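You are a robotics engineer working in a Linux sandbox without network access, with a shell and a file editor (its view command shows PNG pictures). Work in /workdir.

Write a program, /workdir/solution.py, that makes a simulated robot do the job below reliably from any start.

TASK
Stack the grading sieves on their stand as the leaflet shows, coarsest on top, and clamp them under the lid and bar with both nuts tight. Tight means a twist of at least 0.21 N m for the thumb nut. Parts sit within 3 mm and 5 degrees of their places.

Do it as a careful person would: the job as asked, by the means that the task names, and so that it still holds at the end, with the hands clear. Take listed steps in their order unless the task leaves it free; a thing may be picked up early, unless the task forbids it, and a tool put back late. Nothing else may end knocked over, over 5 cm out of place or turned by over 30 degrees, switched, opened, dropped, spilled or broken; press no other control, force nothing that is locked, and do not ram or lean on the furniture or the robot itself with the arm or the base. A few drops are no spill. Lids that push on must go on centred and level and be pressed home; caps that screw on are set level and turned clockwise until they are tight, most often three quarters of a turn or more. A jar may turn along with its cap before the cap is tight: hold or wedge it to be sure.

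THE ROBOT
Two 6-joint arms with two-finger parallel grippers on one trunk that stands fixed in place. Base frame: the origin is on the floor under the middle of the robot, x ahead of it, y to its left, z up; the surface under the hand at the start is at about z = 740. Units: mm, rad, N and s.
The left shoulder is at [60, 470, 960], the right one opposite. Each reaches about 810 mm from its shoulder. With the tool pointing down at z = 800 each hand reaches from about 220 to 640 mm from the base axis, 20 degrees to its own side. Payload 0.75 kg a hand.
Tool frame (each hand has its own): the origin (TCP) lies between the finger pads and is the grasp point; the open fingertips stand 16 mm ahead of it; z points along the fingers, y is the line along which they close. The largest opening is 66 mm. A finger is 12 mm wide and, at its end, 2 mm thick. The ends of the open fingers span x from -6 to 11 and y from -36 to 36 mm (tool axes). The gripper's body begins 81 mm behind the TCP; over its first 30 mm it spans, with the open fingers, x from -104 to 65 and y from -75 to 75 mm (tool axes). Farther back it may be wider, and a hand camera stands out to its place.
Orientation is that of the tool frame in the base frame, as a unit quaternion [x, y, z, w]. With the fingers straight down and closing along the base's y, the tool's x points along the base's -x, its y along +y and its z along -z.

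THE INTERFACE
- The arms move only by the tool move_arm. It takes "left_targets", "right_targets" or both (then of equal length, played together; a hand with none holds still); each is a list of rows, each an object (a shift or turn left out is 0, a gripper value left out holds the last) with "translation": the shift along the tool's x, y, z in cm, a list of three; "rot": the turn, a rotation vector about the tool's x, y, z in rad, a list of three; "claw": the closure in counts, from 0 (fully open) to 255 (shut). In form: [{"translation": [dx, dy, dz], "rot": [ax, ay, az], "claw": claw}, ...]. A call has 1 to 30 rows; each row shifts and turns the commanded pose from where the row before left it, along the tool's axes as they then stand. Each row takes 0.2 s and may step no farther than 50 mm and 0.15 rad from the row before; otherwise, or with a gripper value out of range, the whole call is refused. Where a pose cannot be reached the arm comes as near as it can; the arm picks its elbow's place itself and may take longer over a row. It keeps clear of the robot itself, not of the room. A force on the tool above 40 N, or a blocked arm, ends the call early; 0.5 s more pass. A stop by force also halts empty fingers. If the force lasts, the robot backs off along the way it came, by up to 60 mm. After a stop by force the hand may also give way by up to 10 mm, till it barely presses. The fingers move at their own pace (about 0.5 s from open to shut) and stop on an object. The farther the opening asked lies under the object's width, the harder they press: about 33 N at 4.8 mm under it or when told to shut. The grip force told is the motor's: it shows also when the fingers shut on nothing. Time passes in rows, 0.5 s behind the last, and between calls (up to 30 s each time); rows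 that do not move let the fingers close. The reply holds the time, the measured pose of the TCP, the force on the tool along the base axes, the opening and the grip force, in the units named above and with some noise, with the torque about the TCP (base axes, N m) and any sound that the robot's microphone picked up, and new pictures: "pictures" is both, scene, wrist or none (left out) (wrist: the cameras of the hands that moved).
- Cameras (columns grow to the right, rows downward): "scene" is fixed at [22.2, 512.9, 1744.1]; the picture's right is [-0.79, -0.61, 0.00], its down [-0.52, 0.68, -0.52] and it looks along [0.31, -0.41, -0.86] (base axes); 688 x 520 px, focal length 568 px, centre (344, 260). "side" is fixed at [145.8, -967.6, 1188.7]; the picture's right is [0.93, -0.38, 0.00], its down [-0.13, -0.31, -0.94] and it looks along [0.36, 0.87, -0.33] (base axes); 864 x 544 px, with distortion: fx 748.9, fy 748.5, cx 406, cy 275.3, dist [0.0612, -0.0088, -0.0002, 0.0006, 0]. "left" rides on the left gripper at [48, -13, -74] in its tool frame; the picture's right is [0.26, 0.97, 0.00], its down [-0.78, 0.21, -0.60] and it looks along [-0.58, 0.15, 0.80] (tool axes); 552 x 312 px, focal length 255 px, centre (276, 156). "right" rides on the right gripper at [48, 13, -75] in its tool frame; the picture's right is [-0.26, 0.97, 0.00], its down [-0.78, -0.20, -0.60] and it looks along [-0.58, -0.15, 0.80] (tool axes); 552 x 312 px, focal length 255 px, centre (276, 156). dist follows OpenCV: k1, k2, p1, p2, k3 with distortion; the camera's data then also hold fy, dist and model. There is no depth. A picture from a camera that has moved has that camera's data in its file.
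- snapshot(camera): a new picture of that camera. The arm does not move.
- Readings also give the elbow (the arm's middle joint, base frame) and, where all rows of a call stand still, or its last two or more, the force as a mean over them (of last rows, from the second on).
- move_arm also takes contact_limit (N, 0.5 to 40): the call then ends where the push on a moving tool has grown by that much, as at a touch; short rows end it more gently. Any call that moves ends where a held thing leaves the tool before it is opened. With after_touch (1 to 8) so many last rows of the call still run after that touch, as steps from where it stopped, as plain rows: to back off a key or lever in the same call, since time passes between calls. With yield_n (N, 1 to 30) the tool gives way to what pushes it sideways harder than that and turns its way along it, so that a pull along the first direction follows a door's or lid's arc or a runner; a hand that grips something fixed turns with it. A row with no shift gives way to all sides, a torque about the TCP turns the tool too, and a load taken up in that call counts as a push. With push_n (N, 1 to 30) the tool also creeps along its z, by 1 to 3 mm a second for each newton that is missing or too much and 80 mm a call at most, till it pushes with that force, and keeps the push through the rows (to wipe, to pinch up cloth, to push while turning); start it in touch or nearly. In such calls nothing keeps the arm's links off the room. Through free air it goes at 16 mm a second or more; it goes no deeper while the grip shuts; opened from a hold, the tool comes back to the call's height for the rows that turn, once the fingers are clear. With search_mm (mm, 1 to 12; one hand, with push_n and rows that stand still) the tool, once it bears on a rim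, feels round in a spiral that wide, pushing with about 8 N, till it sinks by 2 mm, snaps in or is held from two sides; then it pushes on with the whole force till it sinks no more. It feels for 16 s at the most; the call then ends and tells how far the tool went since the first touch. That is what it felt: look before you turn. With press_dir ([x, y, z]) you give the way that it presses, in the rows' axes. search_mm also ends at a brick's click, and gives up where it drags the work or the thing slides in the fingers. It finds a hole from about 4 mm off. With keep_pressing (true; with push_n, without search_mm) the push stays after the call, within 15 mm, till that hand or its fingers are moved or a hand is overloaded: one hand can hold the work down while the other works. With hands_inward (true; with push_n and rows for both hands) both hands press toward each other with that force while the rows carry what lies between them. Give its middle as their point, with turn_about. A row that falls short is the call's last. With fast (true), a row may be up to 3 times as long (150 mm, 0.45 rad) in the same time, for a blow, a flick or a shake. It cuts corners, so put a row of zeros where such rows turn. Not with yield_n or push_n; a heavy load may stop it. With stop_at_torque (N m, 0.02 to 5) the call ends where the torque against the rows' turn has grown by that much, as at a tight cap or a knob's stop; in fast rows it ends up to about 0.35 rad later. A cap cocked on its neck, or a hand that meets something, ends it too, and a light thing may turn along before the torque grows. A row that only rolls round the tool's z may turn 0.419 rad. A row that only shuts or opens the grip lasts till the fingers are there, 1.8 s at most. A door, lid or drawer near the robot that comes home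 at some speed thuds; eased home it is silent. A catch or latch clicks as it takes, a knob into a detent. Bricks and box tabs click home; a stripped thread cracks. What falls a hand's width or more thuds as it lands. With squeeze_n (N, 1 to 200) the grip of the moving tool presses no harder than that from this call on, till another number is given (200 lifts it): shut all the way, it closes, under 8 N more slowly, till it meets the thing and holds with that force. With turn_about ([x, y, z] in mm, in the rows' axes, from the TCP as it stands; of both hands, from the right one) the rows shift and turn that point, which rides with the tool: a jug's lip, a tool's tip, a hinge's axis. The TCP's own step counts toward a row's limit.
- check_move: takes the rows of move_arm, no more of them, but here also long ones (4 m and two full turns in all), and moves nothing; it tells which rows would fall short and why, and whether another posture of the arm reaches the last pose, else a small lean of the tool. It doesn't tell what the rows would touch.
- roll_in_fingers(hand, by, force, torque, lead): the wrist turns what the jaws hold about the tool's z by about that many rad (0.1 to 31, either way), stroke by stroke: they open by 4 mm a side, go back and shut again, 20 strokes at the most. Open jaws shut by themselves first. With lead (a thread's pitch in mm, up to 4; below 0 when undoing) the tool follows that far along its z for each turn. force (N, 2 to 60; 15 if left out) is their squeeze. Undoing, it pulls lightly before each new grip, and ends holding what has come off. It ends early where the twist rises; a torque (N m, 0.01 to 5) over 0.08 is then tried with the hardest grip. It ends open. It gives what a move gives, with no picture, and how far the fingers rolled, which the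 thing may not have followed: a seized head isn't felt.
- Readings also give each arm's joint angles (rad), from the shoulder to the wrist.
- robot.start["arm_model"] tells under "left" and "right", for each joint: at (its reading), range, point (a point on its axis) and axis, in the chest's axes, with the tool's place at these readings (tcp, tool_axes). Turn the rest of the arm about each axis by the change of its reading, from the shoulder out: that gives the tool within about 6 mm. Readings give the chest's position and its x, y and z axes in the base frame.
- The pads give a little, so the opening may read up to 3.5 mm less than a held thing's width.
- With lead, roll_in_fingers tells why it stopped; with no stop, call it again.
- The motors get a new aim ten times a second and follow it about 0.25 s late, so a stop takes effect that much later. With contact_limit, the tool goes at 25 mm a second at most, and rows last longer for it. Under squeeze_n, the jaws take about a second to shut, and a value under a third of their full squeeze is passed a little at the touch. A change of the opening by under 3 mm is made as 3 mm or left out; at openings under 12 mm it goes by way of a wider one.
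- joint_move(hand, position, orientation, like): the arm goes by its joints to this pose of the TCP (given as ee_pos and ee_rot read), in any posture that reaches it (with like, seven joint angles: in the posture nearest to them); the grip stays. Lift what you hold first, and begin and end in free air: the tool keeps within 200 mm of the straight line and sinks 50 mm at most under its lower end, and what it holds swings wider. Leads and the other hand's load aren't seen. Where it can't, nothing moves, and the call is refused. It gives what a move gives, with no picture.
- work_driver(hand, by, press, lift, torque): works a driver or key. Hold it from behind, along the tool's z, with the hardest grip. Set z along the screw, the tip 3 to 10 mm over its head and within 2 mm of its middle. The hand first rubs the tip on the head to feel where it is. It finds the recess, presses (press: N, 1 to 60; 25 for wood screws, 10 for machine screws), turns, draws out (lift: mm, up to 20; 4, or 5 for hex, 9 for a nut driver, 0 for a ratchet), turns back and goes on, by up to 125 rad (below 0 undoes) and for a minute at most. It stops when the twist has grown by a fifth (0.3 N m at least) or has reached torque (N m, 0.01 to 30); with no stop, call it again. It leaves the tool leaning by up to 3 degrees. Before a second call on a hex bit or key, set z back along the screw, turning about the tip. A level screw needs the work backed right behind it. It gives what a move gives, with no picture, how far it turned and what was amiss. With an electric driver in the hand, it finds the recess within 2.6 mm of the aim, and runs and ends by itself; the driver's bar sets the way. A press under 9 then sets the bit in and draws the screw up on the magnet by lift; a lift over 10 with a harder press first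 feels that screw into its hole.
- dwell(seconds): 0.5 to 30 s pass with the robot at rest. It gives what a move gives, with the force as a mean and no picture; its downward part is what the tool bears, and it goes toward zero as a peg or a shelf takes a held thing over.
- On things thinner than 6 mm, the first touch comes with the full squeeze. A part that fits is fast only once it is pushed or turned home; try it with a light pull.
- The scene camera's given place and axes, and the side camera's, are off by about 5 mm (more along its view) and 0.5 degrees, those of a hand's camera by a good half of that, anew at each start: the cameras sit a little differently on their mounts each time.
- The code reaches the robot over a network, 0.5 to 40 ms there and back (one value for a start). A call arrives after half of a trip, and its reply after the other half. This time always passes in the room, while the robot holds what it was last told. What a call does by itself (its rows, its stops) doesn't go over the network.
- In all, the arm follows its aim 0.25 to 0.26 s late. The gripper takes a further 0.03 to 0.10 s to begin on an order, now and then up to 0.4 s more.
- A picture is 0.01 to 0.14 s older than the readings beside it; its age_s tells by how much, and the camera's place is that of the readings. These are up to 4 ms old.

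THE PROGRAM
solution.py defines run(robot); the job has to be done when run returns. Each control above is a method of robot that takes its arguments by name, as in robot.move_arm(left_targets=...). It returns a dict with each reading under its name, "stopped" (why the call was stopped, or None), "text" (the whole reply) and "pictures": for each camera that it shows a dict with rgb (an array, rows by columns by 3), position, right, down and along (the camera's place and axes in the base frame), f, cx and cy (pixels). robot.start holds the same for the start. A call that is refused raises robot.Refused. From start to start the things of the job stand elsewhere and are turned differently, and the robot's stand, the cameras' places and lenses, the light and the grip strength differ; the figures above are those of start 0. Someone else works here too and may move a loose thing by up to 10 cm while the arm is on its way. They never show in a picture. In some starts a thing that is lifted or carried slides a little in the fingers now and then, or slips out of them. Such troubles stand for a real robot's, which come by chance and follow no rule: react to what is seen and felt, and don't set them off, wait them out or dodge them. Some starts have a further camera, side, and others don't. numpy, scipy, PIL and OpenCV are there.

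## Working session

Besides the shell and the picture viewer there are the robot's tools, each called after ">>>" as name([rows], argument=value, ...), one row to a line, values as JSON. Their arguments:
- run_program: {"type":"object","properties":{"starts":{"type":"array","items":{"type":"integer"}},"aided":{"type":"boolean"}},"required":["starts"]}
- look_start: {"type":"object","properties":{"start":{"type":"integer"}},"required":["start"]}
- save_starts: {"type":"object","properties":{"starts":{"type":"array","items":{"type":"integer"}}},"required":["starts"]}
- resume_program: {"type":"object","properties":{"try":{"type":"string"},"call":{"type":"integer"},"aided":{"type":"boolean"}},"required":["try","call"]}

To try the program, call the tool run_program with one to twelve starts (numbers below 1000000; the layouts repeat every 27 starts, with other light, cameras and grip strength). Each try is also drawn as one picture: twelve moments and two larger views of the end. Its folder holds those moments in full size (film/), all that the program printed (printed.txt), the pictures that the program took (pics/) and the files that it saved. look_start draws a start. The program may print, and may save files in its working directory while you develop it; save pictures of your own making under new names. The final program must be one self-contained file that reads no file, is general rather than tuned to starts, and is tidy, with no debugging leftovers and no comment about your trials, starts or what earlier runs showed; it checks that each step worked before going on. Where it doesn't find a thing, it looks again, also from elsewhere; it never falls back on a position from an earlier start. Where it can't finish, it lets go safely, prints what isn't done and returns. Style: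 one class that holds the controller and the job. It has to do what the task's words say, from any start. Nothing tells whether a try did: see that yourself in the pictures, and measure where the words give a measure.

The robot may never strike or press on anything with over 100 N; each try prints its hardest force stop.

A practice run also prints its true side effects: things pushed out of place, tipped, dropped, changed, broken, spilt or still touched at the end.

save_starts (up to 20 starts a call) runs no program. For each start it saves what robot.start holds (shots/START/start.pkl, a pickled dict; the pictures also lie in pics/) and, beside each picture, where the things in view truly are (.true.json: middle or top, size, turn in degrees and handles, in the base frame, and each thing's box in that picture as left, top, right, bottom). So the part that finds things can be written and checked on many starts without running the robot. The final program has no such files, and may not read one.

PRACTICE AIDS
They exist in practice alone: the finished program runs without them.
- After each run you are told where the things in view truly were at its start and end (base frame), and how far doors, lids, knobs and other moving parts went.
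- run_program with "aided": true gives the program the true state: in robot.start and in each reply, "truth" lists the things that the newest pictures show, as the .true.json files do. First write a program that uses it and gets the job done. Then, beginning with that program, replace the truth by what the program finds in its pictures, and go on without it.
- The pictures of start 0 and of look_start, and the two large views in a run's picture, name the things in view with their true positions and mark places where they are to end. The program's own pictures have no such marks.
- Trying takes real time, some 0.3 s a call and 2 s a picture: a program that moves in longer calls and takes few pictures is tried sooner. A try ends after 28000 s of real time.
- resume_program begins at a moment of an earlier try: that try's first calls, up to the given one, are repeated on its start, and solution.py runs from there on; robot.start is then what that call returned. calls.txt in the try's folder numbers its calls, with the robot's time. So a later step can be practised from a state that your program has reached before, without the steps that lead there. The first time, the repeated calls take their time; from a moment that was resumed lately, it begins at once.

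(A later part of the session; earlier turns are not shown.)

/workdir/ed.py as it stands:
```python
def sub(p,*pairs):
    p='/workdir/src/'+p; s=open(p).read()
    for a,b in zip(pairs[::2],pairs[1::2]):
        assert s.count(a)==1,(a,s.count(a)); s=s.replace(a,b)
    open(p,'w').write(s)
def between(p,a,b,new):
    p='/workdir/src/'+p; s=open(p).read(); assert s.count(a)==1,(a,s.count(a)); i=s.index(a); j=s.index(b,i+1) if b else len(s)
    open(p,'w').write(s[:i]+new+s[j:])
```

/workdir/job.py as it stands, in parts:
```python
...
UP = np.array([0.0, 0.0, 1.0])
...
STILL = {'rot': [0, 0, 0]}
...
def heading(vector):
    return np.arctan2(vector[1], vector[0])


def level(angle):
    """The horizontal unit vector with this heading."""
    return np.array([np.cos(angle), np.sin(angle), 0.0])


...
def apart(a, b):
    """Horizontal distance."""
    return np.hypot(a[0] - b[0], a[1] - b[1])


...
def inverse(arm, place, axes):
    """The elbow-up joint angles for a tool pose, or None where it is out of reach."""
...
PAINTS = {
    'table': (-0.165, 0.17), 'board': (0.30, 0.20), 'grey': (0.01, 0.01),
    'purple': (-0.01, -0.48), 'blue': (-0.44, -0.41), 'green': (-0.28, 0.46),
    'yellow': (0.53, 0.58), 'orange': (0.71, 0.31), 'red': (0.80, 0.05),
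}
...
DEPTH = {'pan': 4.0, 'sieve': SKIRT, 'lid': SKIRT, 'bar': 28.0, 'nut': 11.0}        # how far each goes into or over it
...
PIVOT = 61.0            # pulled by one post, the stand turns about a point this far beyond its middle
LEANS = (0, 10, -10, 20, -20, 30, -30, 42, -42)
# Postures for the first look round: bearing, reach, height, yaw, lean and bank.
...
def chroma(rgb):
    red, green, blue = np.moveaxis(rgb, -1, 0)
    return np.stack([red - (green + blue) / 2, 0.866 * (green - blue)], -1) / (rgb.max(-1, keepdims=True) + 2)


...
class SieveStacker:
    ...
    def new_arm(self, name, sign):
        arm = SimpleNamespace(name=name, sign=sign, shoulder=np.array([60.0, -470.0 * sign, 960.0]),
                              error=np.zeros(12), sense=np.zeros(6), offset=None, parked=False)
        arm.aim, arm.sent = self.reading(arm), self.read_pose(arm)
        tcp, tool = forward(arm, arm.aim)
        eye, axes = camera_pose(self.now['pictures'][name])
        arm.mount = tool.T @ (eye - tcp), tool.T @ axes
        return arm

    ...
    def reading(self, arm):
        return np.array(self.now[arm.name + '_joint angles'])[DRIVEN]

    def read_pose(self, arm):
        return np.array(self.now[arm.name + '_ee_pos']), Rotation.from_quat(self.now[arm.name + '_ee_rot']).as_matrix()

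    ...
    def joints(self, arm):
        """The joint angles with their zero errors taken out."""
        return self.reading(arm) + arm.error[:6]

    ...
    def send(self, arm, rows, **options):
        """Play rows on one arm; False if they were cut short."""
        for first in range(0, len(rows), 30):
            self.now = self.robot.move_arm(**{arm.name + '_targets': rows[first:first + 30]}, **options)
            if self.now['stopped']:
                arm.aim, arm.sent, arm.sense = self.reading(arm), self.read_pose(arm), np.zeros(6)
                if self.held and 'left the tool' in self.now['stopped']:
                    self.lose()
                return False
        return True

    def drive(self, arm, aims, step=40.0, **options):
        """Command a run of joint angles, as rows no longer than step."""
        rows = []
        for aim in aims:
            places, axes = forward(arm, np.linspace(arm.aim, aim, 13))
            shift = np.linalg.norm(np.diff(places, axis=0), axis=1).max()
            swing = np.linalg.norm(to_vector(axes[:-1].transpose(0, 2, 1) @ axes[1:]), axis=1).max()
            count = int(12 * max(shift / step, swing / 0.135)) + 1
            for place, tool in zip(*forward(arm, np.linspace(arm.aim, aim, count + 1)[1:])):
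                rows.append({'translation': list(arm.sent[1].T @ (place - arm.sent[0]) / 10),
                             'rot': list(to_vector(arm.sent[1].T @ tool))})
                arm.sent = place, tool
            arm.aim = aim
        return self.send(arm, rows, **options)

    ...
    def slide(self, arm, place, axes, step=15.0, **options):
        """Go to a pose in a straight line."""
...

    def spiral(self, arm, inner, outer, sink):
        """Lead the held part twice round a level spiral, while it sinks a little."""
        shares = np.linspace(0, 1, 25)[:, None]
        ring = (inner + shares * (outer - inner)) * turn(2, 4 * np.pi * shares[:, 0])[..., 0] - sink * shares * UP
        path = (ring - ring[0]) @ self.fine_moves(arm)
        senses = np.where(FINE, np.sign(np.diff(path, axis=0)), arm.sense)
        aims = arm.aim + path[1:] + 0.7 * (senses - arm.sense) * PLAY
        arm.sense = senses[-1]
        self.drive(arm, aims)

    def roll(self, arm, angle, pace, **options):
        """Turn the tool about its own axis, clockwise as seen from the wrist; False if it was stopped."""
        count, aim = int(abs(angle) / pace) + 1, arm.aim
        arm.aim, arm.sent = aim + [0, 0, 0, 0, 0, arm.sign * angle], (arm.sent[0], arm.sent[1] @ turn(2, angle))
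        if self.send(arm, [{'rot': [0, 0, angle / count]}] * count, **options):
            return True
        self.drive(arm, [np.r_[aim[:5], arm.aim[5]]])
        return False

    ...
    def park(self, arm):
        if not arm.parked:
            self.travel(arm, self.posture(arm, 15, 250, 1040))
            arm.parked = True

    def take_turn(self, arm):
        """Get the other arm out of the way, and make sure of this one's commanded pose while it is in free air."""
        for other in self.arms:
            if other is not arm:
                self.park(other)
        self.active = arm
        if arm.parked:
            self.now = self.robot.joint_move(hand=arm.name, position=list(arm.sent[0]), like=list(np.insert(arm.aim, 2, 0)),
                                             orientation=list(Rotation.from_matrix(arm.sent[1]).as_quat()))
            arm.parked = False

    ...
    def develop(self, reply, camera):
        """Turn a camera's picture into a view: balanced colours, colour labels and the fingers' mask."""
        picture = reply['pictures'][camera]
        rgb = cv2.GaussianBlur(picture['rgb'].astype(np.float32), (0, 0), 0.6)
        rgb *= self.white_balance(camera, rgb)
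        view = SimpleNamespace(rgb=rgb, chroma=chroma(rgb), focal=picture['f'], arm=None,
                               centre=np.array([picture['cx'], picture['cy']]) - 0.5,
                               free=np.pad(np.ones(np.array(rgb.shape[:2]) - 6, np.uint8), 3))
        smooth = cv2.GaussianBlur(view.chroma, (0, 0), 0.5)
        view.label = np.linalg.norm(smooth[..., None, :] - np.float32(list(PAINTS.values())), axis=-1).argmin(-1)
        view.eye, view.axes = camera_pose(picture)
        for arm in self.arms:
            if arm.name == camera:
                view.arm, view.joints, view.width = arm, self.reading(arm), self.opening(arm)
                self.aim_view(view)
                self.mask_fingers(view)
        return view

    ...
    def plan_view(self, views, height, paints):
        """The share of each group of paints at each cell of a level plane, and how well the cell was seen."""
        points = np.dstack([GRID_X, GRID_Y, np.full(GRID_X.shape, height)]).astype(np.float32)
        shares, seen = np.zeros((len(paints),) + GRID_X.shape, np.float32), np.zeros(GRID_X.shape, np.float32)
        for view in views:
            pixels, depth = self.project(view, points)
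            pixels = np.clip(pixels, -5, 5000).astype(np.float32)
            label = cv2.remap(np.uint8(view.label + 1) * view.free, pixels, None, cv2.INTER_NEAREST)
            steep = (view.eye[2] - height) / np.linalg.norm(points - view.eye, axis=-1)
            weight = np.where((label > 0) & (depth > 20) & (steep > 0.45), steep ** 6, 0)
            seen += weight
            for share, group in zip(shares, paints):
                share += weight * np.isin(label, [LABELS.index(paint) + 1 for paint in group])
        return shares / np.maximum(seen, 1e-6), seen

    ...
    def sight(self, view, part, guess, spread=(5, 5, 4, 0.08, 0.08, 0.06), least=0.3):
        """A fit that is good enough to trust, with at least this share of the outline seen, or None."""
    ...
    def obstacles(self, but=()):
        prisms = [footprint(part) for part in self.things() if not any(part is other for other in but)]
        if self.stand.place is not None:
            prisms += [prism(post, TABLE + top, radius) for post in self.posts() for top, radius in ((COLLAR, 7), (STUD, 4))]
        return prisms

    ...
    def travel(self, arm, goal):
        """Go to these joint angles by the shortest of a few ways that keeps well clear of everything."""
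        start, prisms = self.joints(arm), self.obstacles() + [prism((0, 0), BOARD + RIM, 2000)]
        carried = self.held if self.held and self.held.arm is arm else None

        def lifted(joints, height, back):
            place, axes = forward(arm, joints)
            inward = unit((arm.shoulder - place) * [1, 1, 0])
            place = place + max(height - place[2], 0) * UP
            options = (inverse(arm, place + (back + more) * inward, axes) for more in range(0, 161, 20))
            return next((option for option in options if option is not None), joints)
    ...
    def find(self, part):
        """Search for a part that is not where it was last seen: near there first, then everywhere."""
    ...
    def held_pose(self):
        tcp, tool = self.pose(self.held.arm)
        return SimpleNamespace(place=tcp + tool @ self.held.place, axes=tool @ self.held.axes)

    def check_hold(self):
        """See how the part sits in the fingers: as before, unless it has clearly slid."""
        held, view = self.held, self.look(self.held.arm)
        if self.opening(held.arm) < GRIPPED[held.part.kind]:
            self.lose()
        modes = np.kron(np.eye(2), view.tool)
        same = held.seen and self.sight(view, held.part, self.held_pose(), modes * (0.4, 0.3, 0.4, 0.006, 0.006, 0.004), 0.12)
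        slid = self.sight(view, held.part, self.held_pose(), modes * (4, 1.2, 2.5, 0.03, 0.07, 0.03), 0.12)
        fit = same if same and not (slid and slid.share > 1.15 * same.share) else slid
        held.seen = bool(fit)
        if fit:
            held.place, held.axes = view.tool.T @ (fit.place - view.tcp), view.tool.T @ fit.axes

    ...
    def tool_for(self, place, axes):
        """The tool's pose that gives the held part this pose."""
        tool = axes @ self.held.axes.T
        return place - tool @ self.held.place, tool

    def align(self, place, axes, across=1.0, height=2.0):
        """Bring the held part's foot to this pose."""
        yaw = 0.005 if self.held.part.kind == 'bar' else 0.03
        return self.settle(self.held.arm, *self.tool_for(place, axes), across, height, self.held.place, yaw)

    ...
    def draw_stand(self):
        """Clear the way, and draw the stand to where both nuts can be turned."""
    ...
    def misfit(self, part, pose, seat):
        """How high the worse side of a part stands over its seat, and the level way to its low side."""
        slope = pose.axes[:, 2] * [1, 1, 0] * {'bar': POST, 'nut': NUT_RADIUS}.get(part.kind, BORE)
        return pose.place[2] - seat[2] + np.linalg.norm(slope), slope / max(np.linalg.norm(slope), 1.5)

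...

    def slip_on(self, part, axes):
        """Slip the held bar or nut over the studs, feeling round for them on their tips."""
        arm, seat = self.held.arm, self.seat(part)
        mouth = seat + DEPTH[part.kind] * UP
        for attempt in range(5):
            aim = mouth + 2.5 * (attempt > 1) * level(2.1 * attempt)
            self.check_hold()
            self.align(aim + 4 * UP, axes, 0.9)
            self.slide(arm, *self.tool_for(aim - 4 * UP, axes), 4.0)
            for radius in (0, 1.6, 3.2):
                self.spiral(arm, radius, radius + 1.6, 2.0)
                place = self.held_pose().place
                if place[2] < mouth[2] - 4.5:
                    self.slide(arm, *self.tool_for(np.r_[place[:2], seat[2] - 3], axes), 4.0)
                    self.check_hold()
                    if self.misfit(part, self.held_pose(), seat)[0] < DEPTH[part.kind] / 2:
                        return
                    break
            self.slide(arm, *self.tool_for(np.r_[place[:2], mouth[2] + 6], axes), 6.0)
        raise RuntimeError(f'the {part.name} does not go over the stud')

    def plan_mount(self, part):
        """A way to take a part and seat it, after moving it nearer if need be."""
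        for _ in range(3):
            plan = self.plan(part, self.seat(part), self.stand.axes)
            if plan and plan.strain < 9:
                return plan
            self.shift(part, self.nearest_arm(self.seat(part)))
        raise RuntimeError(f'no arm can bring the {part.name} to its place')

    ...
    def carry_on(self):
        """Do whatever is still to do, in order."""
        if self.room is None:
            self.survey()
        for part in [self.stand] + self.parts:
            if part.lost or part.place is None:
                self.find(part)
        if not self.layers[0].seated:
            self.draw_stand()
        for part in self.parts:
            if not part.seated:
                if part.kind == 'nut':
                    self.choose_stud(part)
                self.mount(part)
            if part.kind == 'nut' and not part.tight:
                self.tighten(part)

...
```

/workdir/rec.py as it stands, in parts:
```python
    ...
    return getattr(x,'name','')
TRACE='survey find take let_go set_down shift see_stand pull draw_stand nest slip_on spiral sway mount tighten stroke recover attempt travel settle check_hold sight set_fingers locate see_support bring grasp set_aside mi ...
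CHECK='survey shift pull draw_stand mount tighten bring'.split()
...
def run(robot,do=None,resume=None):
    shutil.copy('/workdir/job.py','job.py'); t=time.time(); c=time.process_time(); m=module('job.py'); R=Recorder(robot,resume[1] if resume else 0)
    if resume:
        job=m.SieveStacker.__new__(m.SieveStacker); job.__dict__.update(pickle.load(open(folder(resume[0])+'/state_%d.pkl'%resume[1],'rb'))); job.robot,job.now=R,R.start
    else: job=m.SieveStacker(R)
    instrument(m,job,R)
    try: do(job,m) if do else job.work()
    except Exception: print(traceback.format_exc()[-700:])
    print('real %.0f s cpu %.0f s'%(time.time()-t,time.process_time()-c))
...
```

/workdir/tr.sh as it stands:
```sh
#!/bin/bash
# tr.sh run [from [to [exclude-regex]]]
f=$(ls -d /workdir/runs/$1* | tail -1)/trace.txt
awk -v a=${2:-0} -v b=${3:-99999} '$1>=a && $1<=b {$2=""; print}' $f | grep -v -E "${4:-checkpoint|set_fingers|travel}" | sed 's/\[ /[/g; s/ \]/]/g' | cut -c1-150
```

```bash
cd /workdir; cat > /tmp/e.py <<'E'
import sys; sys.path.insert(0,'/workdir')
from ed import *
sub('d_vision.py',"view = SimpleNamespace(rgb=rgb, chroma=chroma(rgb), focal","view = SimpleNamespace(rgb=rgb, focal",
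 "cv2.GaussianBlur(view.chroma, (0, 0), 0.5)","cv2.GaussianBlur(chroma(rgb), (0, 0), 0.5)",
 "view.label = np.linalg.norm(smooth[..., None, :] - np.float32(list(PAINTS.values())), axis=-1).argmin(-1)",
 "view.label = np.uint8(np.linalg.norm(smooth[..., None, :] - np.float32(list(PAINTS.values())), axis=-1).argmin(-1))",
 "np.uint8(view.label + 1) * view.free","(view.label + 1) * view.free")
between('c_motion.py',"    def spiral(self","    def roll(self",'''    def feel(self, arm, width):
        """Press down lightly and let the robot feel round for a hole."""
        place, axes = arm.sent
        if self.send(arm, [STILL] * 2, push_n=5, search_mm=width, press_dir=list(-self.pose(arm)[1][2])):
            arm.sent, arm.unsure = (np.r_[place[:2], self.read_pose(arm)[0][2]], axes), True
            arm.aim = inverse(arm, *arm.sent)

''')
sub('c_motion.py',"offset=None, parked=False)","offset=None, parked=False, unsure=True)",
 "arm.aim, arm.sent, arm.sense = self.reading(arm), self.read_pose(arm), np.zeros(6)","arm.aim, arm.sent, arm.sense, arm.unsure = self.reading(arm), self.read_pose(arm), np.zeros(6), True",
 "    def drive(self, arm, aims",'''    def resume(self, arm):
        """In free air, make the robot's commanded pose the one that the rows are reckoned from, if that is in doubt."""
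        if arm.unsure:
            arm.unsure = False
            self.now = self.robot.joint_move(hand=arm.name, position=list(arm.sent[0]), like=list(np.insert(arm.aim, 2, 0)),
                                             orientation=list(Rotation.from_matrix(arm.sent[1]).as_quat()))

    def drive(self, arm, aims''',
 "            arm.parked = True\n","            arm.parked = arm.unsure = True\n")
between('c_motion.py',"    def take_turn(self",None,'''    def take_turn(self, arm):
        """Get the other arm out of this one's way."""
        for other in self.arms:
            if other is not arm:
                self.park(other)
        self.active = arm
''')
sub('e_plan.py',"        start, prisms = self.joints(arm), self.obstacles() + [","        self.resume(arm)\n        start, prisms = self.joints(arm), self.obstacles() + [")
sub('f_handle.py',"""        fit = same if same and not""","""        slid = slid or self.sight(view, held.part, self.held_pose(), modes * (7, 1.2, 5, 0.03, 0.25, 0.03), 0.12)
        fit = same if same and not""")
between('h_job.py',"    def slip_on(self","    def plan_mount",'''    def slip_on(self, part, axes):
        """Slip the held bar or nut over the studs, feeling round for them on their tips."""
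        arm, seat = self.held.arm, self.seat(part)
        mouth, inward = seat + DEPTH[part.kind] * UP, heading(arm.shoulder - seat)
        self.check_hold()
        for aside, way in ((0.5, 0), (2, 0), (2, 2), (2, -2)):
            if not self.held.seen:
                break
            self.align(mouth + aside * level(inward + way) + 4 * UP, axes, 0.9)
            self.feel(arm, 2.5 if part.kind == 'nut' else 4)
            self.check_hold()
            pose = self.held_pose()
            if self.held.seen and self.misfit(part, pose, seat)[0] < DEPTH[part.kind] / 2 and apart(pose.place, seat) < 5:
                return
            tcp, tool = self.pose(arm)
            self.slide(arm, tcp + (mouth[2] + 16 - pose.place[2]) * UP, tool, 6.0)
            self.resume(arm)
            self.slide(arm, *self.tool_for(mouth + 7 * UP, axes), 8.0)
        raise RuntimeError(f'the {part.name} does not go over the stud')

''')
sub('h_job.py',"""            if part.lost or part.place is None:
                self.find(part)
        if not self.layers[0].seated:
            self.draw_stand()
        for part in self.parts:
            if not part.seated:
""","""            if part.lost or part is self.stand and part.place is None:
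                self.find(part)
        if not self.layers[0].seated:
            self.draw_stand()
        for part in self.parts:
            if part.place is None:
                self.find(part)
            if not part.seated:
""")
sub('b_shapes.py',"LEANS = (0, 10, -10, 20, -20, 30, -30, 42, -42)","LEANS = (0, 10, -10, 20, -20, 30, -30, 42, -42, 55)")
E
python /tmp/e.py; python build.py; grep -n "parked" job.py
sed -i 's/ spiral sway/ feel sway/; s/,.spiral.) and not quiet/,"feel") and not quiet/; s/elif name==.spiral.: note(.spiral.,a\[1\]/elif name=="feel": note("feel",a[1]/' rec.py; grep -n "feel" rec.py | cut -c1-200
cat > solution.py <<'E'
import sys; sys.path.insert(0,'/workdir')
import rec
def run(robot): rec.run(robot)
E
python -c "import job"; python t10.py 014_start28 | tail -1
```

```text
397:                              error=np.zeros(12), sense=np.zeros(6), offset=None, parked=False, unsure=True)
476:        arm.parked = False
560:        if not arm.parked:
562:            arm.parked = arm.unsure = True
874:            arm.parked = True
34:TRACE='survey find take let_go set_down shift see_stand pull draw_stand nest slip_on feel sway mount tighten stroke recover attempt travel settle check_hold sight set_fingers locate see_support bri
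44:            if name not in('sight','settle','set_fingers','travel','locate','check_hold','misfit','roll','stroke',"feel") and not quiet[0]: note(name,args)
59:                elif name=="feel": note("feel",a[1],self.held_pose().place-self.seat(self.held.part),'F',np.array(self.now[a[0].name+'_ft_force']))
    sta[2 1 1] pan[2 1 1] pur[2 0 1] blu[4 1 1] gre[2 0 2] yel[1 1 0] ora[2 0 1] red[ 2 -1  1] lid[3 1 0] bar[ 3  1 -1] fir[3 0 0] sec[1 0 0]
```

>>> run_program(starts=[1,2,3,4,5,6,7,8,10,11], aided=true)

```text
start 1: the program ran to its end; ended at 833 s after 578 calls; force stops 0; side effects: sieve pan is still touched; picture: runs/021_start1/film.png
truly, at the start (base frame, mm): sieve stand middle [552.0, 23.0, 854.0], turned -80.0 degrees; catch pan middle [555.0, -211.0, 762.0], turned -106.0 degrees; grading sieve middle [327.0, 103.0, 754.0], turned -52.0 degrees; grading sieve middle [430.0, -345.0, 762.0], turned -91.0 degrees; grading sieve middle [581.0, 439.0, 762.0], turned -104.0 degrees; grading sieve middle [401.0, -32.0, 754.0], turned -92.0 degrees; grading sieve middle [412.0, 401.0, 762.0], turned 141.0 degrees; grading sieve middle [557.0, 282.0, 762.0], turned -86.0 degrees; sieve lid middle [581.0, -396.0, 760.0], turned 75.0 degrees; clamp bar middle [331.0, -275.0, 760.0], turned -91.0 degrees; thumb nut middle [414.0, 269.0, 756.0], turned -165.0 degrees; thumb nut middle [293.0, -26.0, 748.0], turned 66.0 degrees; parts board middle [452.0, 342.0, 744.0], turned -86.0 degrees; parts board middle [466.0, -277.0, 747.0], turned -91.0 degrees
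truly, at the end (base frame, mm): sieve stand middle [391.0, 30.0, 854.0], turned -130.0 degrees; catch pan middle [305.0, -452.0, 1024.0], turned -98.0 degrees; grading sieve middle [436.0, 566.0, 754.0], turned -31.0 degrees; grading sieve middle [430.0, -345.0, 762.0], turned -91.0 degrees; grading sieve middle [581.0, 439.0, 762.0], turned -104.0 degrees; grading sieve middle [571.0, 565.0, 754.0], turned 28.0 degrees; grading sieve middle [412.0, 401.0, 762.0], turned 141.0 degrees; grading sieve middle [557.0, 282.0, 762.0], turned -86.0 degrees; sieve lid middle [581.0, -396.0, 760.0], turned 75.0 degrees; clamp bar middle [331.0, -275.0, 760.0], turned -91.0 degrees; thumb nut middle [414.0, 269.0, 756.0], turned -165.0 degrees; thumb nut middle [346.0, 219.0, 756.0], turned 84.0 degrees; parts board middle [452.0, 342.0, 744.0], turned -86.0 degrees; parts board middle [466.0, -277.0, 747.0], turned -91.0 degrees
Setback: the right arm cannot reach that far
Setback: the pan does not go into its seat
Setback: the pan does not go into its seat
Setback: the pan does not go into its seat
Setback: the pan does not go into its seat
Setback: the right arm cannot reach that far
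Not done: the pan is not in place; the purple is not in place; the blue is not in place; the green is not in place; the yellow is not in place; the orange is not in place; the red is not in place; the lid is not in place; the bar is not in place; the first nut is not in place; the second nut is not in place; the first nut is not tight; the second nut is not tight
real 1168 s cpu 62 s

start 2: the program ran to its end; ended at 432 s after 258 calls; force stops 3, the hardest at 49 N; side effects: sieve stand is still touched; picture: runs/021_start2/film.png
truly, at the start (base frame, mm): sieve stand middle [516.0, 18.0, 854.0], turned -90.0 degrees; catch pan middle [351.0, -121.0, 760.0], turned 118.0 degrees; grading sieve middle [403.0, 436.0, 762.0], turned 84.0 degrees; grading sieve middle [426.0, -365.0, 762.0], turned -89.0 degrees; grading sieve middle [630.0, 417.0, 761.0], turned -162.0 degrees; grading sieve middle [506.0, -177.0, 762.0], turned 136.0 degrees; grading sieve middle [345.0, 228.0, 762.0], turned -77.0 degrees; grading sieve middle [570.0, 189.0, 762.0], turned 80.0 degrees; sieve lid middle [592.0, -413.0, 760.0], turned 96.0 degrees; clamp bar middle [325.0, -298.0, 760.0], turned -89.0 degrees; thumb nut middle [374.0, 58.0, 748.0], turned -97.0 degrees; thumb nut middle [357.0, 7.0, 748.0], turned -91.0 degrees; parts board middle [460.0, -296.0, 747.0], turned -89.0 degrees; parts board middle [458.0, 309.0, 744.0], turned -88.0 degrees
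truly, at the end (base frame, mm): sieve stand middle [325.0, 26.0, 946.0], turned 179.0 degrees; catch pan middle [532.0, -305.0, 762.0], turned 163.0 degrees; grading sieve middle [406.0, 445.0, 762.0], turned 83.0 degrees; grading sieve middle [426.0, -365.0, 762.0], turned -89.0 degrees; grading sieve middle [638.0, 427.0, 761.0], turned -166.0 degrees; grading sieve middle [506.0, -177.0, 762.0], turned 136.0 degrees; grading sieve middle [347.0, 238.0, 762.0], turned -77.0 degrees; grading sieve middle [571.0, 197.0, 762.0], turned 80.0 degrees; sieve lid middle [592.0, -413.0, 760.0], turned 96.0 degrees; clamp bar middle [325.0, -298.0, 760.0], turned -89.0 degrees; thumb nut middle [455.0, 263.0, 756.0], turned -98.0 degrees; thumb nut middle [441.0, 204.0, 756.0], turned -39.0 degrees; parts board middle [461.0, 322.0, 744.0], turned -89.0 degrees; parts board middle [460.0, -296.0, 747.0], turned -89.0 degrees; leaflet middle [753.0, 2.0, 873.0], turned -93.0 degrees
Setback: the right arm met something on its way
Setback: the pan does not go into its seat
Setback: the right arm met something on its way
Setback: the stand is not at its place
Setback: the stand is not at its place
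Setback: the stand is not at its place
Setback: the stand is not at its place
Setback: the right arm met something on its way
Not done: the pan is not in place; the purple is not in place; the blue is not in place; the green is not in place; the yellow is not in place; the orange is not in place; the red is not in place; the lid is not in place; the bar is not in place; the first nut is not in place; the second nut is not in place; the first nut is not tight; the second nut is not tight
real 667 s cpu 52 s

start 3: the program ran to its end; ended at 0 s after 0 calls; force stops 0; side effects: none; picture: runs/021_start3/film.png
truly, at the start (base frame, mm): sieve stand middle [446.0, -24.0, 854.0], turned -167.0 degrees; catch pan middle [381.0, -214.0, 762.0], turned -90.0 degrees; grading sieve middle [334.0, 460.0, 762.0], turned 54.0 degrees; grading sieve middle [397.0, -451.0, 760.0], turned -61.0 degrees; grading sieve middle [515.0, 440.0, 762.0], turned -116.0 degrees; grading sieve middle [516.0, -214.0, 762.0], turned -90.0 degrees; grading sieve middle [354.0, 253.0, 762.0], turned -91.0 degrees; grading sieve middle [489.0, 251.0, 762.0], turned -91.0 degrees; sieve lid middle [591.0, -374.0, 759.0], turned -28.0 degrees; clamp bar middle [281.0, -282.0, 760.0], turned -90.0 degrees; thumb nut middle [346.0, 106.0, 748.0], turned 10.0 degrees; thumb nut middle [524.0, 99.0, 748.0], turned -74.0 degrees; parts board middle [416.0, -282.0, 747.0], turned -90.0 degrees; leaflet middle [696.0, 18.0, 873.0], turned -90.0 degrees; parts board middle [391.0, 321.0, 744.0], turned -91.0 degrees
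truly, at the end (base frame, mm): sieve stand middle [446.0, -24.0, 854.0], turned -167.0 degrees; catch pan middle [381.0, -214.0, 762.0], turned -90.0 degrees; grading sieve middle [334.0, 460.0, 762.0], turned 54.0 degrees; grading sieve middle [397.0, -451.0, 760.0], turned -61.0 degrees; grading sieve middle [515.0, 440.0, 762.0], turned -116.0 degrees; grading sieve middle [516.0, -214.0, 762.0], turned -90.0 degrees; grading sieve middle [354.0, 253.0, 762.0], turned -91.0 degrees; grading sieve middle [489.0, 251.0, 762.0], turned -91.0 degrees; sieve lid middle [591.0, -374.0, 759.0], turned -28.0 degrees; clamp bar middle [281.0, -282.0, 760.0], turned -90.0 degrees; thumb nut middle [346.0, 106.0, 748.0], turned 10.0 degrees; thumb nut middle [524.0, 99.0, 748.0], turned -74.0 degrees; parts board middle [416.0, -282.0, 747.0], turned -90.0 degrees; leaflet middle [696.0, 18.0, 873.0], turned -90.0 degrees; parts board middle [391.0, 321.0, 744.0], turned -91.0 degrees
job.py", line 1578, in carry_on
    self.survey()
    ~~~~~~~~~~~^^
  File "/workdir/rec.py", line 46, in g
    try: r=f(self,*a,**k)
           ~^^^^^^^^^^^^^
  File "/workdir/runs/021_start3/job.py", line 873, in survey
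    self.move(arm, [inverse(arm, place + max(1035 - place[2], 0) * UP, axes), self.posture(arm, 15, 250, 1040)])
    ~~~~~~~~~^^^^^^^^^^^^^^^^^^^^^^^^^^^^^^^^^^^^^^^^^^^^^^^^^^^^^^^^^^^^^^^^^^^^^^^^^^^^^^^^^^^^^^^^^^^^^^^^^^^
  File "/workdir/runs/021_start3/job.py", line 471, in move
    sense = np.where(abs(joints - last) > 0.003, np.sign(joints - last), arm.sense)
                         ~~~~~~~^~~~~~
TypeError: unsupported operand type(s) for -: 'NoneType' and 'float'

real 0 s cpu 0 s

start 4: the program ran to its end; ended at 380 s after 206 calls; force stops 0; side effects: none; picture: runs/021_start4/film.png
truly, at the start (base frame, mm): sieve stand middle [481.0, 27.0, 854.0], turned -8.0 degrees; catch pan middle [415.0, -188.0, 762.0], turned -93.0 degrees; grading sieve middle [318.0, 531.0, 762.0], turned 26.0 degrees; grading sieve middle [423.0, -342.0, 762.0], turned -19.0 degrees; grading sieve middle [597.0, 385.0, 762.0], turned 94.0 degrees; grading sieve middle [550.0, -195.0, 762.0], turned -93.0 degrees; grading sieve middle [408.0, 317.0, 762.0], turned -91.0 degrees; grading sieve middle [538.0, 246.0, 762.0], turned -17.0 degrees; sieve lid middle [639.0, -334.0, 757.0], turned 57.0 degrees; clamp bar middle [312.0, -251.0, 760.0], turned -93.0 degrees; thumb nut middle [296.0, 310.0, 756.0], turned -42.0 degrees; thumb nut middle [315.0, 86.0, 748.0], turned -64.0 degrees; parts board middle [447.0, -258.0, 747.0], turned -93.0 degrees
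truly, at the end (base frame, mm): sieve stand middle [398.0, 102.0, 854.0], turned 29.0 degrees; catch pan middle [415.0, -188.0, 762.0], turned -93.0 degrees; grading sieve middle [318.0, 531.0, 762.0], turned 26.0 degrees; grading sieve middle [423.0, -342.0, 762.0], turned -19.0 degrees; grading sieve middle [597.0, 385.0, 762.0], turned 94.0 degrees; grading sieve middle [550.0, -195.0, 762.0], turned -93.0 degrees; grading sieve middle [408.0, 317.0, 762.0], turned -91.0 degrees; grading sieve middle [538.0, 246.0, 762.0], turned -17.0 degrees; sieve lid middle [639.0, -334.0, 757.0], turned 57.0 degrees; clamp bar middle [312.0, -251.0, 760.0], turned -93.0 degrees; thumb nut middle [296.0, 310.0, 756.0], turned -42.0 degrees; thumb nut middle [301.0, 184.0, 748.0], turned -173.0 degrees; parts board middle [444.0, 384.0, 744.0], turned -91.0 degrees; parts board middle [447.0, -258.0, 747.0], turned -93.0 degrees
Setback: the right arm cannot reach that far
Setback: the right arm cannot reach that far
Setback: the right arm cannot reach that far
Setback: the right arm cannot reach that far
Not done: the pan is not in place; the purple is not in place; the blue is not in place; the green is not in place; the yellow is not in place; the orange is not in place; the red is not in place; the lid is not in place; the bar is not in place; the first nut is not in place; the second nut is not in place; the first nut is not tight; the second nut is not tight
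real 502 s cpu 50 s

start 5: the program ran to its end; ended at 1097 s after 624 calls; force stops 0; side effects: none; picture: runs/021_start5/film.png
truly, at the start (base frame, mm): sieve stand middle [551.0, 49.0, 854.0], turned 1.0 degrees; catch pan middle [461.0, -161.0, 762.0], turned -47.0 degrees; grading sieve middle [500.0, 442.0, 762.0], turned -164.0 degrees; grading sieve middle [479.0, -358.0, 762.0], turned -86.0 degrees; grading sieve middle [694.0, 419.0, 761.0], turned -41.0 degrees; grading sieve middle [604.0, -213.0, 762.0], turned -86.0 degrees; grading sieve middle [569.0, 229.0, 762.0], turned 140.0 degrees; grading sieve middle [362.0, 72.0, 754.0], turned -38.0 degrees; sieve lid middle [650.0, -394.0, 760.0], turned 49.0 degrees; clamp bar middle [375.0, -297.0, 760.0], turned -86.0 degrees; thumb nut middle [327.0, 203.0, 748.0], turned -146.0 degrees; thumb nut middle [341.0, 423.0, 749.0], turned -170.0 degrees; parts board middle [509.0, -288.0, 747.0], turned -86.0 degrees
truly, at the end (base frame, mm): sieve stand middle [409.0, 23.0, 854.0], turned 73.0 degrees; catch pan middle [409.0, 22.0, 774.0], turned 40.0 degrees; grading sieve middle [409.0, 22.0, 796.0], turned 81.0 degrees; grading sieve middle [408.0, 22.0, 818.0], turned -1.0 degrees; grading sieve middle [408.0, 21.0, 840.0], turned -81.0 degrees; grading sieve middle [408.0, 21.0, 862.0], turned -91.0 degrees; grading sieve middle [407.0, 21.0, 884.0], turned 157.0 degrees; grading sieve middle [407.0, 22.0, 906.0], turned -41.0 degrees; sieve lid middle [406.0, 22.0, 927.0], turned 120.0 degrees; clamp bar middle [409.0, 22.0, 946.0], turned -107.0 degrees; thumb nut middle [327.0, 203.0, 748.0], turned -146.0 degrees; thumb nut middle [430.0, 91.0, 959.0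], turned 154.0 degrees; parts board middle [516.0, 318.0, 744.0], turned -90.0 degrees; parts board middle [509.0, -288.0, 747.0], turned -86.0 degrees
Setback: the bar is not at its place
Setback: the bar is not at its place
Setback: the bar is not at its place
Setback: the bar is not at its place
Not done: the second nut is not in place; the second nut is not tight
real 1701 s cpu 67 s

start 6: the program ran to its end; ended at 745 s after 500 calls; force stops 0; side effects: none; picture: runs/021_start6/film.png
truly, at the start (base frame, mm): sieve stand middle [544.0, 45.0, 854.0], turned -89.0 degrees; catch pan middle [338.0, 64.0, 754.0], turned -115.0 degrees; grading sieve middle [403.0, 482.0, 762.0], turned -26.0 degrees; grading sieve middle [415.0, -337.0, 762.0], turned -88.0 degrees; grading sieve middle [606.0, 491.0, 762.0], turned 46.0 degrees; grading sieve middle [546.0, -197.0, 762.0], turned -88.0 degrees; grading sieve middle [325.0, 330.0, 762.0], turned 16.0 degrees; grading sieve middle [554.0, 287.0, 762.0], turned -97.0 degrees; sieve lid middle [583.0, -353.0, 760.0], turned -143.0 degrees; clamp bar middle [313.0, -273.0, 760.0], turned -88.0 degrees; thumb nut middle [277.0, 182.0, 748.0], turned 13.0 degrees; thumb nut middle [440.0, -28.0, 748.0], turned 46.0 degrees; parts board middle [460.0, 330.0, 744.0], turned -87.0 degrees; parts board middle [448.0, -268.0, 747.0], turned -88.0 degrees; leaflet middle [746.0, 18.0, 873.0], turned -90.0 degrees
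truly, at the end (base frame, mm): sieve stand middle [392.0, 32.0, 854.0], turned -108.0 degrees; catch pan middle [405.0, 238.0, 762.0], turned -146.0 degrees; grading sieve middle [403.0, 482.0, 762.0], turned -26.0 degrees; grading sieve middle [415.0, -337.0, 762.0], turned -88.0 degrees; grading sieve middle [606.0, 491.0, 762.0], turned 46.0 degrees; grading sieve middle [546.0, -197.0, 762.0], turned -88.0 degrees; grading sieve middle [325.0, 330.0, 762.0], turned 16.0 degrees; grading sieve middle [554.0, 287.0, 762.0], turned -97.0 degrees; sieve lid middle [583.0, -353.0, 760.0], turned -143.0 degrees; clamp bar middle [313.0, -273.0, 760.0], turned -88.0 degrees; thumb nut middle [277.0, 182.0, 748.0], turned 13.0 degrees; thumb nut middle [435.0, 329.0, 756.0], turned -110.0 degrees; parts board middle [460.0, 330.0, 744.0], turned -87.0 degrees; parts board middle [448.0, -268.0, 747.0], turned -88.0 degrees
Setback: the pan does not go into its seat
Setback: the pan does not go into its seat
Setback: the pan does not go into its seat
Setback: the pan does not go into its seat
Not done: the pan is not in place; the purple is not in place; the blue is not in place; the green is not in place; the yellow is not in place; the orange is not in place; the red is not in place; the lid is not in place; the bar is not in place; the first nut is not in place; the second nut is not in place; the first nut is not tight; the second nut is not tight
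real 1119 s cpu 60 s

start 7: the program ran to its end; ended at 119 s after 51 calls; force stops 0; side effects: none; picture: runs/021_start7/film.png
truly, at the start (base frame, mm): sieve stand middle [647.0, 113.0, 854.0], turned -98.0 degrees; catch pan middle [446.0, -11.0, 760.0], turned -109.0 degrees; grading sieve middle [451.0, 580.0, 761.0], turned -156.0 degrees; grading sieve middle [541.0, -294.0, 762.0], turned -128.0 degrees; grading sieve middle [595.0, 528.0, 762.0], turned -15.0 degrees; grading sieve middle [663.0, -121.0, 762.0], turned -92.0 degrees; grading sieve middle [429.0, 251.0, 760.0], turned 95.0 degrees; grading sieve middle [638.0, 357.0, 762.0], turned -53.0 degrees; sieve lid middle [736.0, -293.0, 759.0], turned 27.0 degrees; clamp bar middle [426.0, -181.0, 760.0], turned -92.0 degrees; thumb nut middle [392.0, 159.0, 748.0], turned -4.0 degrees; thumb nut middle [525.0, 116.0, 748.0], turned 109.0 degrees; parts board middle [561.0, -186.0, 747.0], turned -92.0 degrees
truly, at the end (base frame, mm): sieve stand middle [647.0, 113.0, 854.0], turned -98.0 degrees; catch pan middle [446.0, -11.0, 760.0], turned -109.0 degrees; grading sieve middle [451.0, 580.0, 761.0], turned -156.0 degrees; grading sieve middle [541.0, -294.0, 762.0], turned -128.0 degrees; grading sieve middle [595.0, 528.0, 762.0], turned -15.0 degrees; grading sieve middle [663.0, -121.0, 762.0], turned -92.0 degrees; grading sieve middle [429.0, 251.0, 760.0], turned 95.0 degrees; grading sieve middle [638.0, 357.0, 762.0], turned -53.0 degrees; sieve lid middle [736.0, -293.0, 759.0], turned 27.0 degrees; clamp bar middle [426.0, -181.0, 760.0], turned -92.0 degrees; thumb nut middle [392.0, 159.0, 748.0], turned -4.0 degrees; thumb nut middle [525.0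, 116.0, 748.0], turned 109.0 degrees; parts board middle [549.0, 427.0, 744.0], turned -86.0 degrees; parts board middle [561.0, -186.0, 747.0], turned -92.0 degrees
Setback: there is no room to draw the stand nearer
Setback: there is no room to draw the stand nearer
Setback: there is no room to draw the stand nearer
Setback: there is no room to draw the stand nearer
Not done: the pan is not in place; the purple is not in place; the blue is not in place; the green is not in place; the yellow is not in place; the orange is not in place; the red is not in place; the lid is not in place; the bar is not in place; the first nut is not in place; the second nut is not in place; the first nut is not tight; the second nut is not tight
real 207 s cpu 41 s

start 8: the program ran to its end; ended at 766 s after 444 calls; force stops 0; side effects: none; picture: runs/021_start8/film.png
truly, at the start (base frame, mm): sieve stand middle [505.0, -8.0, 854.0], turned -91.0 degrees; catch pan middle [352.0, -41.0, 754.0], turned -108.0 degrees; grading sieve middle [404.0, 472.0, 762.0], turned -5.0 degrees; grading sieve middle [431.0, -350.0, 762.0], turned -90.0 degrees; grading sieve middle [649.0, 368.0, 760.0], turned 102.0 degrees; grading sieve middle [565.0, -235.0, 762.0], turned -139.0 degrees; grading sieve middle [431.0, 250.0, 762.0], turned -90.0 degrees; grading sieve middle [564.0, 210.0, 762.0], turned 42.0 degrees; sieve lid middle [563.0, -390.0, 760.0], turned -111.0 degrees; clamp bar middle [331.0, -282.0, 760.0], turned -90.0 degrees; thumb nut middle [392.0, 78.0, 748.0], turned 65.0 degrees; thumb nut middle [306.0, 431.0, 756.0], turned -38.0 degrees; parts board middle [466.0, -282.0, 747.0], turned -90.0 degrees; parts board middle [466.0, 318.0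, 744.0], turned -90.0 degrees; leaflet middle [751.0, 11.0, 873.0], turned -89.0 degrees
truly, at the end (base frame, mm): sieve stand middle [401.0, -4.0, 854.0], turned -75.0 degrees; catch pan middle [402.0, -3.0, 774.0], turned -86.0 degrees; grading sieve middle [402.0, -3.0, 796.0], turned -90.0 degrees; grading sieve middle [402.0, -3.0, 818.0], turned 24.0 degrees; grading sieve middle [402.0, -2.0, 840.0], turned 85.0 degrees; grading sieve middle [402.0, -2.0, 862.0], turned -53.0 degrees; grading sieve middle [402.0, -1.0, 884.0], turned 179.0 degrees; grading sieve middle [402.0, -1.0, 906.0], turned 59.0 degrees; sieve lid middle [401.0, 0.0, 927.0], turned -9.0 degrees; clamp bar middle [402.0, -3.0, 946.0], turned -75.0 degrees; thumb nut middle [350.0, 198.0, 756.0], turned 36.0 degrees; thumb nut middle [306.0, 431.0, 756.0], turned -38.0 degrees; parts board middle [466.0, -282.0, 747.0], turned -90.0 degrees; parts board middle [466.0, 318.0, 744.0], turned -90.0 degrees
Setback: the bar is not at its place
Setback: the bar is not at its place
Setback: the bar is not at its place
Setback: the bar is not at its place
Not done: the first nut is not in place; the second nut is not in place; the first nut is not tight; the second nut is not tight
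real 1217 s cpu 60 s

start 10: the program ran to its end; ended at 1895 s after 1042 calls; force stops 0; side effects: none; picture: runs/021_start10/film.png
truly, at the start (base frame, mm): sieve stand middle [484.0, 23.0, 854.0], turned -133.0 degrees; catch pan middle [411.0, -215.0, 762.0], turned -90.0 degrees; grading sieve middle [310.0, 469.0, 762.0], turned -99.0 degrees; grading sieve middle [404.0, -431.0, 762.0], turned -99.0 degrees; grading sieve middle [507.0, 487.0, 762.0], turned 136.0 degrees; grading sieve middle [546.0, -215.0, 762.0], turned -90.0 degrees; grading sieve middle [429.0, 262.0, 762.0], turned -90.0 degrees; grading sieve middle [589.0, 315.0, 762.0], turned 92.0 degrees; sieve lid middle [589.0, -413.0, 760.0], turned -150.0 degrees; clamp bar middle [311.0, -282.0, 760.0], turned -90.0 degrees; thumb nut middle [298.0, 39.0, 748.0], turned -60.0 degrees; thumb nut middle [288.0, 254.0, 751.0], turned -67.0 degrees; parts board middle [464.0, 330.0, 744.0], turned -90.0 degrees; parts board middle [446.0, -283.0, 747.0], turned -90.0 degrees; leaflet middle [746.0, 18.0, 873.0], turned -90.0 degrees
truly, at the end (base frame, mm): sieve stand middle [395.0, 27.0, 854.0], turned -122.0 degrees; catch pan middle [394.0, 28.0, 774.0], turned -32.0 degrees; grading sieve middle [395.0, 27.0, 796.0], turned 131.0 degrees; grading sieve middle [394.0, 27.0, 818.0], turned -121.0 degrees; grading sieve middle [394.0, 27.0, 840.0], turned -1.0 degrees; grading sieve middle [394.0, 27.0, 862.0], turned -35.0 degrees; grading sieve middle [395.0, 26.0, 884.0], turned 136.0 degrees; grading sieve middle [395.0, 26.0, 906.0], turned 48.0 degrees; sieve lid middle [396.0, 26.0, 927.0], turned -99.0 degrees; clamp bar middle [394.0, 26.0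, 946.0], turned -122.0 degrees; thumb nut middle [356.0, -34.0, 959.0], turned -174.0 degrees; parts board middle [464.0, 330.0, 744.0], turned -90.0 degrees; parts board middle [446.0, -283.0, 747.0], turned -90.0 degrees
Setback: the right arm cannot reach that far
Setback: the lid slipped out of the fingers
Setback: the first nut is not at its place
Setback: the first nut was not at its place
Setback: the first nut was not at its place
Setback: the first nut was not at its place
Setback: the first nut does not run down tight
Setback: the first nut does not run down tight
Setback: the first nut does not run down tight
Setback: the first nut does not run down tight
Not done: the second nut is not in place; the first nut is not tight; the second nut is not tight
real 3807 s cpu 79 s

start 11: the program ran to its end; ended at 382 s after 210 calls; force stops 1, the hardest at 40 N; side effects: none; picture: runs/021_start11/film.png
truly, at the start (base frame, mm): sieve stand middle [557.0, 110.0, 854.0], turned -79.0 degrees; catch pan middle [464.0, -131.0, 762.0], turned -86.0 degrees; grading sieve middle [472.0, 498.0, 762.0], turned -87.0 degrees; grading sieve middle [491.0, -340.0, 762.0], turned -175.0 degrees; grading sieve middle [649.0, 532.0, 762.0], turned 84.0 degrees; grading sieve middle [395.0, 112.0, 754.0], turned 72.0 degrees; grading sieve middle [479.0, 362.0, 762.0], turned -87.0 degrees; grading sieve middle [614.0, 369.0, 762.0], turned -87.0 degrees; sieve lid middle [637.0, -290.0, 760.0], turned 159.0 degrees; clamp bar middle [369.0, -205.0, 760.0], turned -86.0 degrees; thumb nut middle [379.0, 530.0, 756.0], turned -45.0 degrees; thumb nut middle [384.0, 467.0, 756.0], turned -13.0 degrees; parts board middle [504.0, -197.0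, 747.0], turned -86.0 degrees
truly, at the end (base frame, mm): sieve stand middle [389.0, 183.0, 854.0], turned -165.0 degrees; catch pan middle [517.0, -58.0, 762.0], turned -68.0 degrees; grading sieve middle [474.0, 504.0, 762.0], turned -88.0 degrees; grading sieve middle [491.0, -340.0, 762.0], turned -175.0 degrees; grading sieve middle [651.0, 537.0, 762.0], turned 83.0 degrees; grading sieve middle [421.0, 652.0, 754.0], turned 101.0 degrees; grading sieve middle [479.0, 368.0, 762.0], turned -88.0 degrees; grading sieve middle [614.0, 374.0, 762.0], turned -88.0 degrees; sieve lid middle [637.0, -290.0, 760.0], turned 159.0 degrees; clamp bar middle [369.0, -205.0, 760.0], turned -86.0 degrees; thumb nut middle [381.0, 538.0, 756.0], turned -46.0 degrees; thumb nut middle [386.0, 475.0, 756.0], turned -13.0 degrees; parts board middle [512.0, 438.0, 744.0], turned -88.0 degrees; parts board middle [503.0, -196.0, 747.0], turned -86.0 degrees
Setback: the fingers missed the pan
Setback: the left arm cannot reach that far
Setback: the left arm cannot reach that far
Setback: the left arm met something on its way
Setback: the pan was not at its place
Setback: the stand is not at its place
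Setback: the stand is not at its place
Setback: the stand is not at its place
Setback: the stand is not at its place
Not done: the pan is not in place; the purple is not in place; the blue is not in place; the green is not in place; the yellow is not in place; the orange is not in place; the red is not in place; the lid is not in place; the bar is not in place; the first nut is not in place; the second nut is not in place; the first nut is not tight; the second nut is not tight
real 497 s cpu 47 s
```

```bash
cd /workdir; for s in 1 2 6; do echo "== $s"; grep -n -E "nest|!!|STOPPED|SOUND" runs/021_start$s/trace.txt | head -6 | cut -c1-170; done
```

```text
== 1
167: 188  346.9    !! bring RuntimeError('the right arm cannot reach that far')
206: 215  397.6   nest pan [0. 0. 0.]
271: 294  477.0    !! nest RuntimeError('the pan does not go into its seat')
310: 324  532.9   nest pan [0. 0. 0.]
375: 388  592.4    !! nest RuntimeError('the pan does not go into its seat')
414: 417  647.4   nest pan [0. 0. 0.]
== 2
119: 139  271.2     STOPPED stopped in row 17 (right hand): the force on the tool passed its limit at 49 N (the readings are from after the stop); the commanded pose is n
120: 139  275.1     !! travel RuntimeError('the right arm met something on its way')
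149: 166  317.5   nest pan [0. 0. 0.]
214: 219  374.4    !! nest RuntimeError('the pan does not go into its seat')
232: 231  394.1     STOPPED stopped in row 11 (right hand): the force on the tool passed its limit at 40 N (the readings are from after the stop); the commanded pose is n
233: 231  396.7     !! travel RuntimeError('the right arm met something on its way')
== 6
114: 144  282.6   nest pan [0. 0. 0.]
179: 204  342.7    !! nest RuntimeError('the pan does not go into its seat')
218: 235  397.3   nest pan [0. 0. 0.]
283: 299  460.3    !! nest RuntimeError('the pan does not go into its seat')
322: 327  512.4   nest pan [0. 0. 0.]
387: 379  565.4    !! nest RuntimeError('the pan does not go into its seat')
```

```bash
cd /workdir; ./tr.sh 021_start6 112 160 'checkpoint|set_fingers|travel'
```

```text
114  settle True 1 miss [0. -0.1 -0.3] [0.1 0.1 -0.2] F [-6.1 5.2 4.]
115  settle True 0 miss [0.8 -0.2 1.5] [-0.2 -0.1 0.3] F [-7.5 5.3 3.6]
120  see_stand left
123  sight stand [403.6 26.2 737.7] d[-2.7 0.8 -2.3] t0.1 y60.7 m0.78 s0.68 err[-0.3 -3.7 -1.8] T0/-118.0
123  mount pan
123  see_support pan plan(left lean 0 strain 1.1)
128  sight stand [400.6 26.4 735.9] d[-3. 0.2 -1.9] t0.3 y61.4 m0.69 s0.41 err[-3.9 -3.5 -3.6] T0/-118.0
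128  take pan plan(left lean 0 strain 1.1)
131  sight pan [403.1 233.8 748.9] d[-0.3 -0.2 0.9] t0.1 y-34.0 m0.81 s0.49 err[-0.8 -3.2 1.4] T0/-145.0
131  sight pan [403.1 233.9 748.9] d[-0.4 -0.1 0.4] t0.4 y-34.0 m0.80 s0.50 err[-0.8 -3.2 1.4] T0/-145.0
133  sight pan [403.3 233.9 748.] d[0.1 0. -0.] t0.1 y-34.0 m0.78 s0.50 err[-0.7 -3.2 0.5] T0/-145.0
133  sight pan [403.2 233.9 747.9] d[0.1 0. -0.9] t0.4 y-34.0 m0.78 s0.50 err[-0.7 -3.2 0.4] T0/-145.0
133  grasp pan plan(left lean 0 strain 1.1) 45
135  settle True 2 miss [-0.7 0.2 -0.2] [0. 0.3 0.1] F [-1.4 -0.2 3.3]
137  settle True 1 miss [-0. -0.1 1.3] [0.5 0.4 0.1] F [1. -1.2 3.2]
140  sight pan [403.2 232.8 792.7] d[-0.9 -1. -0.1] t0.2 y-34.0 m0.71 s0.28 err[-0.7 -4.2 0.2] T0/-145.0
140  held [0.5 46.3 28.7] [-0.2 0.5 -0.1] w 1.0
140  bring pan
142  sight pan [324.3 66.5 785.7] d[-0.2 -0.1 0.1] t0.2 y-134.3 m0.56 s0.22 err[-2.6 -0.4 0.2] T0/114.0
142  sight pan [324.3 66.6 785.7] d[-0.2 -0.1 0.1] t0.2 y-134.3 m0.55 s0.21 err[-2.7 -0.4 0.2] T0/114.0
142  held [0.3 46.3 28.6] [-0.1 0.6 -0.1] w 1.0
144  nest pan [0. 0. 0.]
145  sight pan [399.2 25.4 764.8] d[-0. -0. 0.1] t0.3 y-134.3 m0.56 s0.22 err[-2.8 -0.5 0.3] T0/114.0
145  sight pan [399.2 25.4 764.8] d[-0.1 -0. 0.2] t0.3 y-134.3 m0.57 s0.22 err[-2.8 -0.5 0.3] T0/114.0
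145  held [0.2 46.3 28.5] [-0.3 0.6 -0.1] w 1.0
149  settle True 4 miss [0.7 0.5 -0.2] [-0.3 0.9 0.1] F [3.4 -4.9 4.5]
151  sight pan NONE
151  sight pan [403.5 22.7 763.8] d[-0.3 -1. 2.7] t4.3 y-134.7 m0.61 s0.22 err[-1.7 -0.3 0.2] T4/113.0
151  held [-0.8 46.8 25.7] [-2.8 -1.5 -0.1] w 1.0
151  misfit pan 11.3 [-0.2 1. 0.]
153  sight pan NONE
153  sight pan [401.3 28.6 764.] d[-0.3 0.6 -2.] t2.0 y-134.1 m0.57 s0.22 err[-2.3 -0.8 0.5] T2/114.0
153  held [-0.6 46.2 27.8] [-0.5 -1.5 -0.] w 1.0
159  settle False 6 miss [-0.2 -0.4 0.] [0.3 -0. 0.1] F [9.7 -11.6 -5.5]
```

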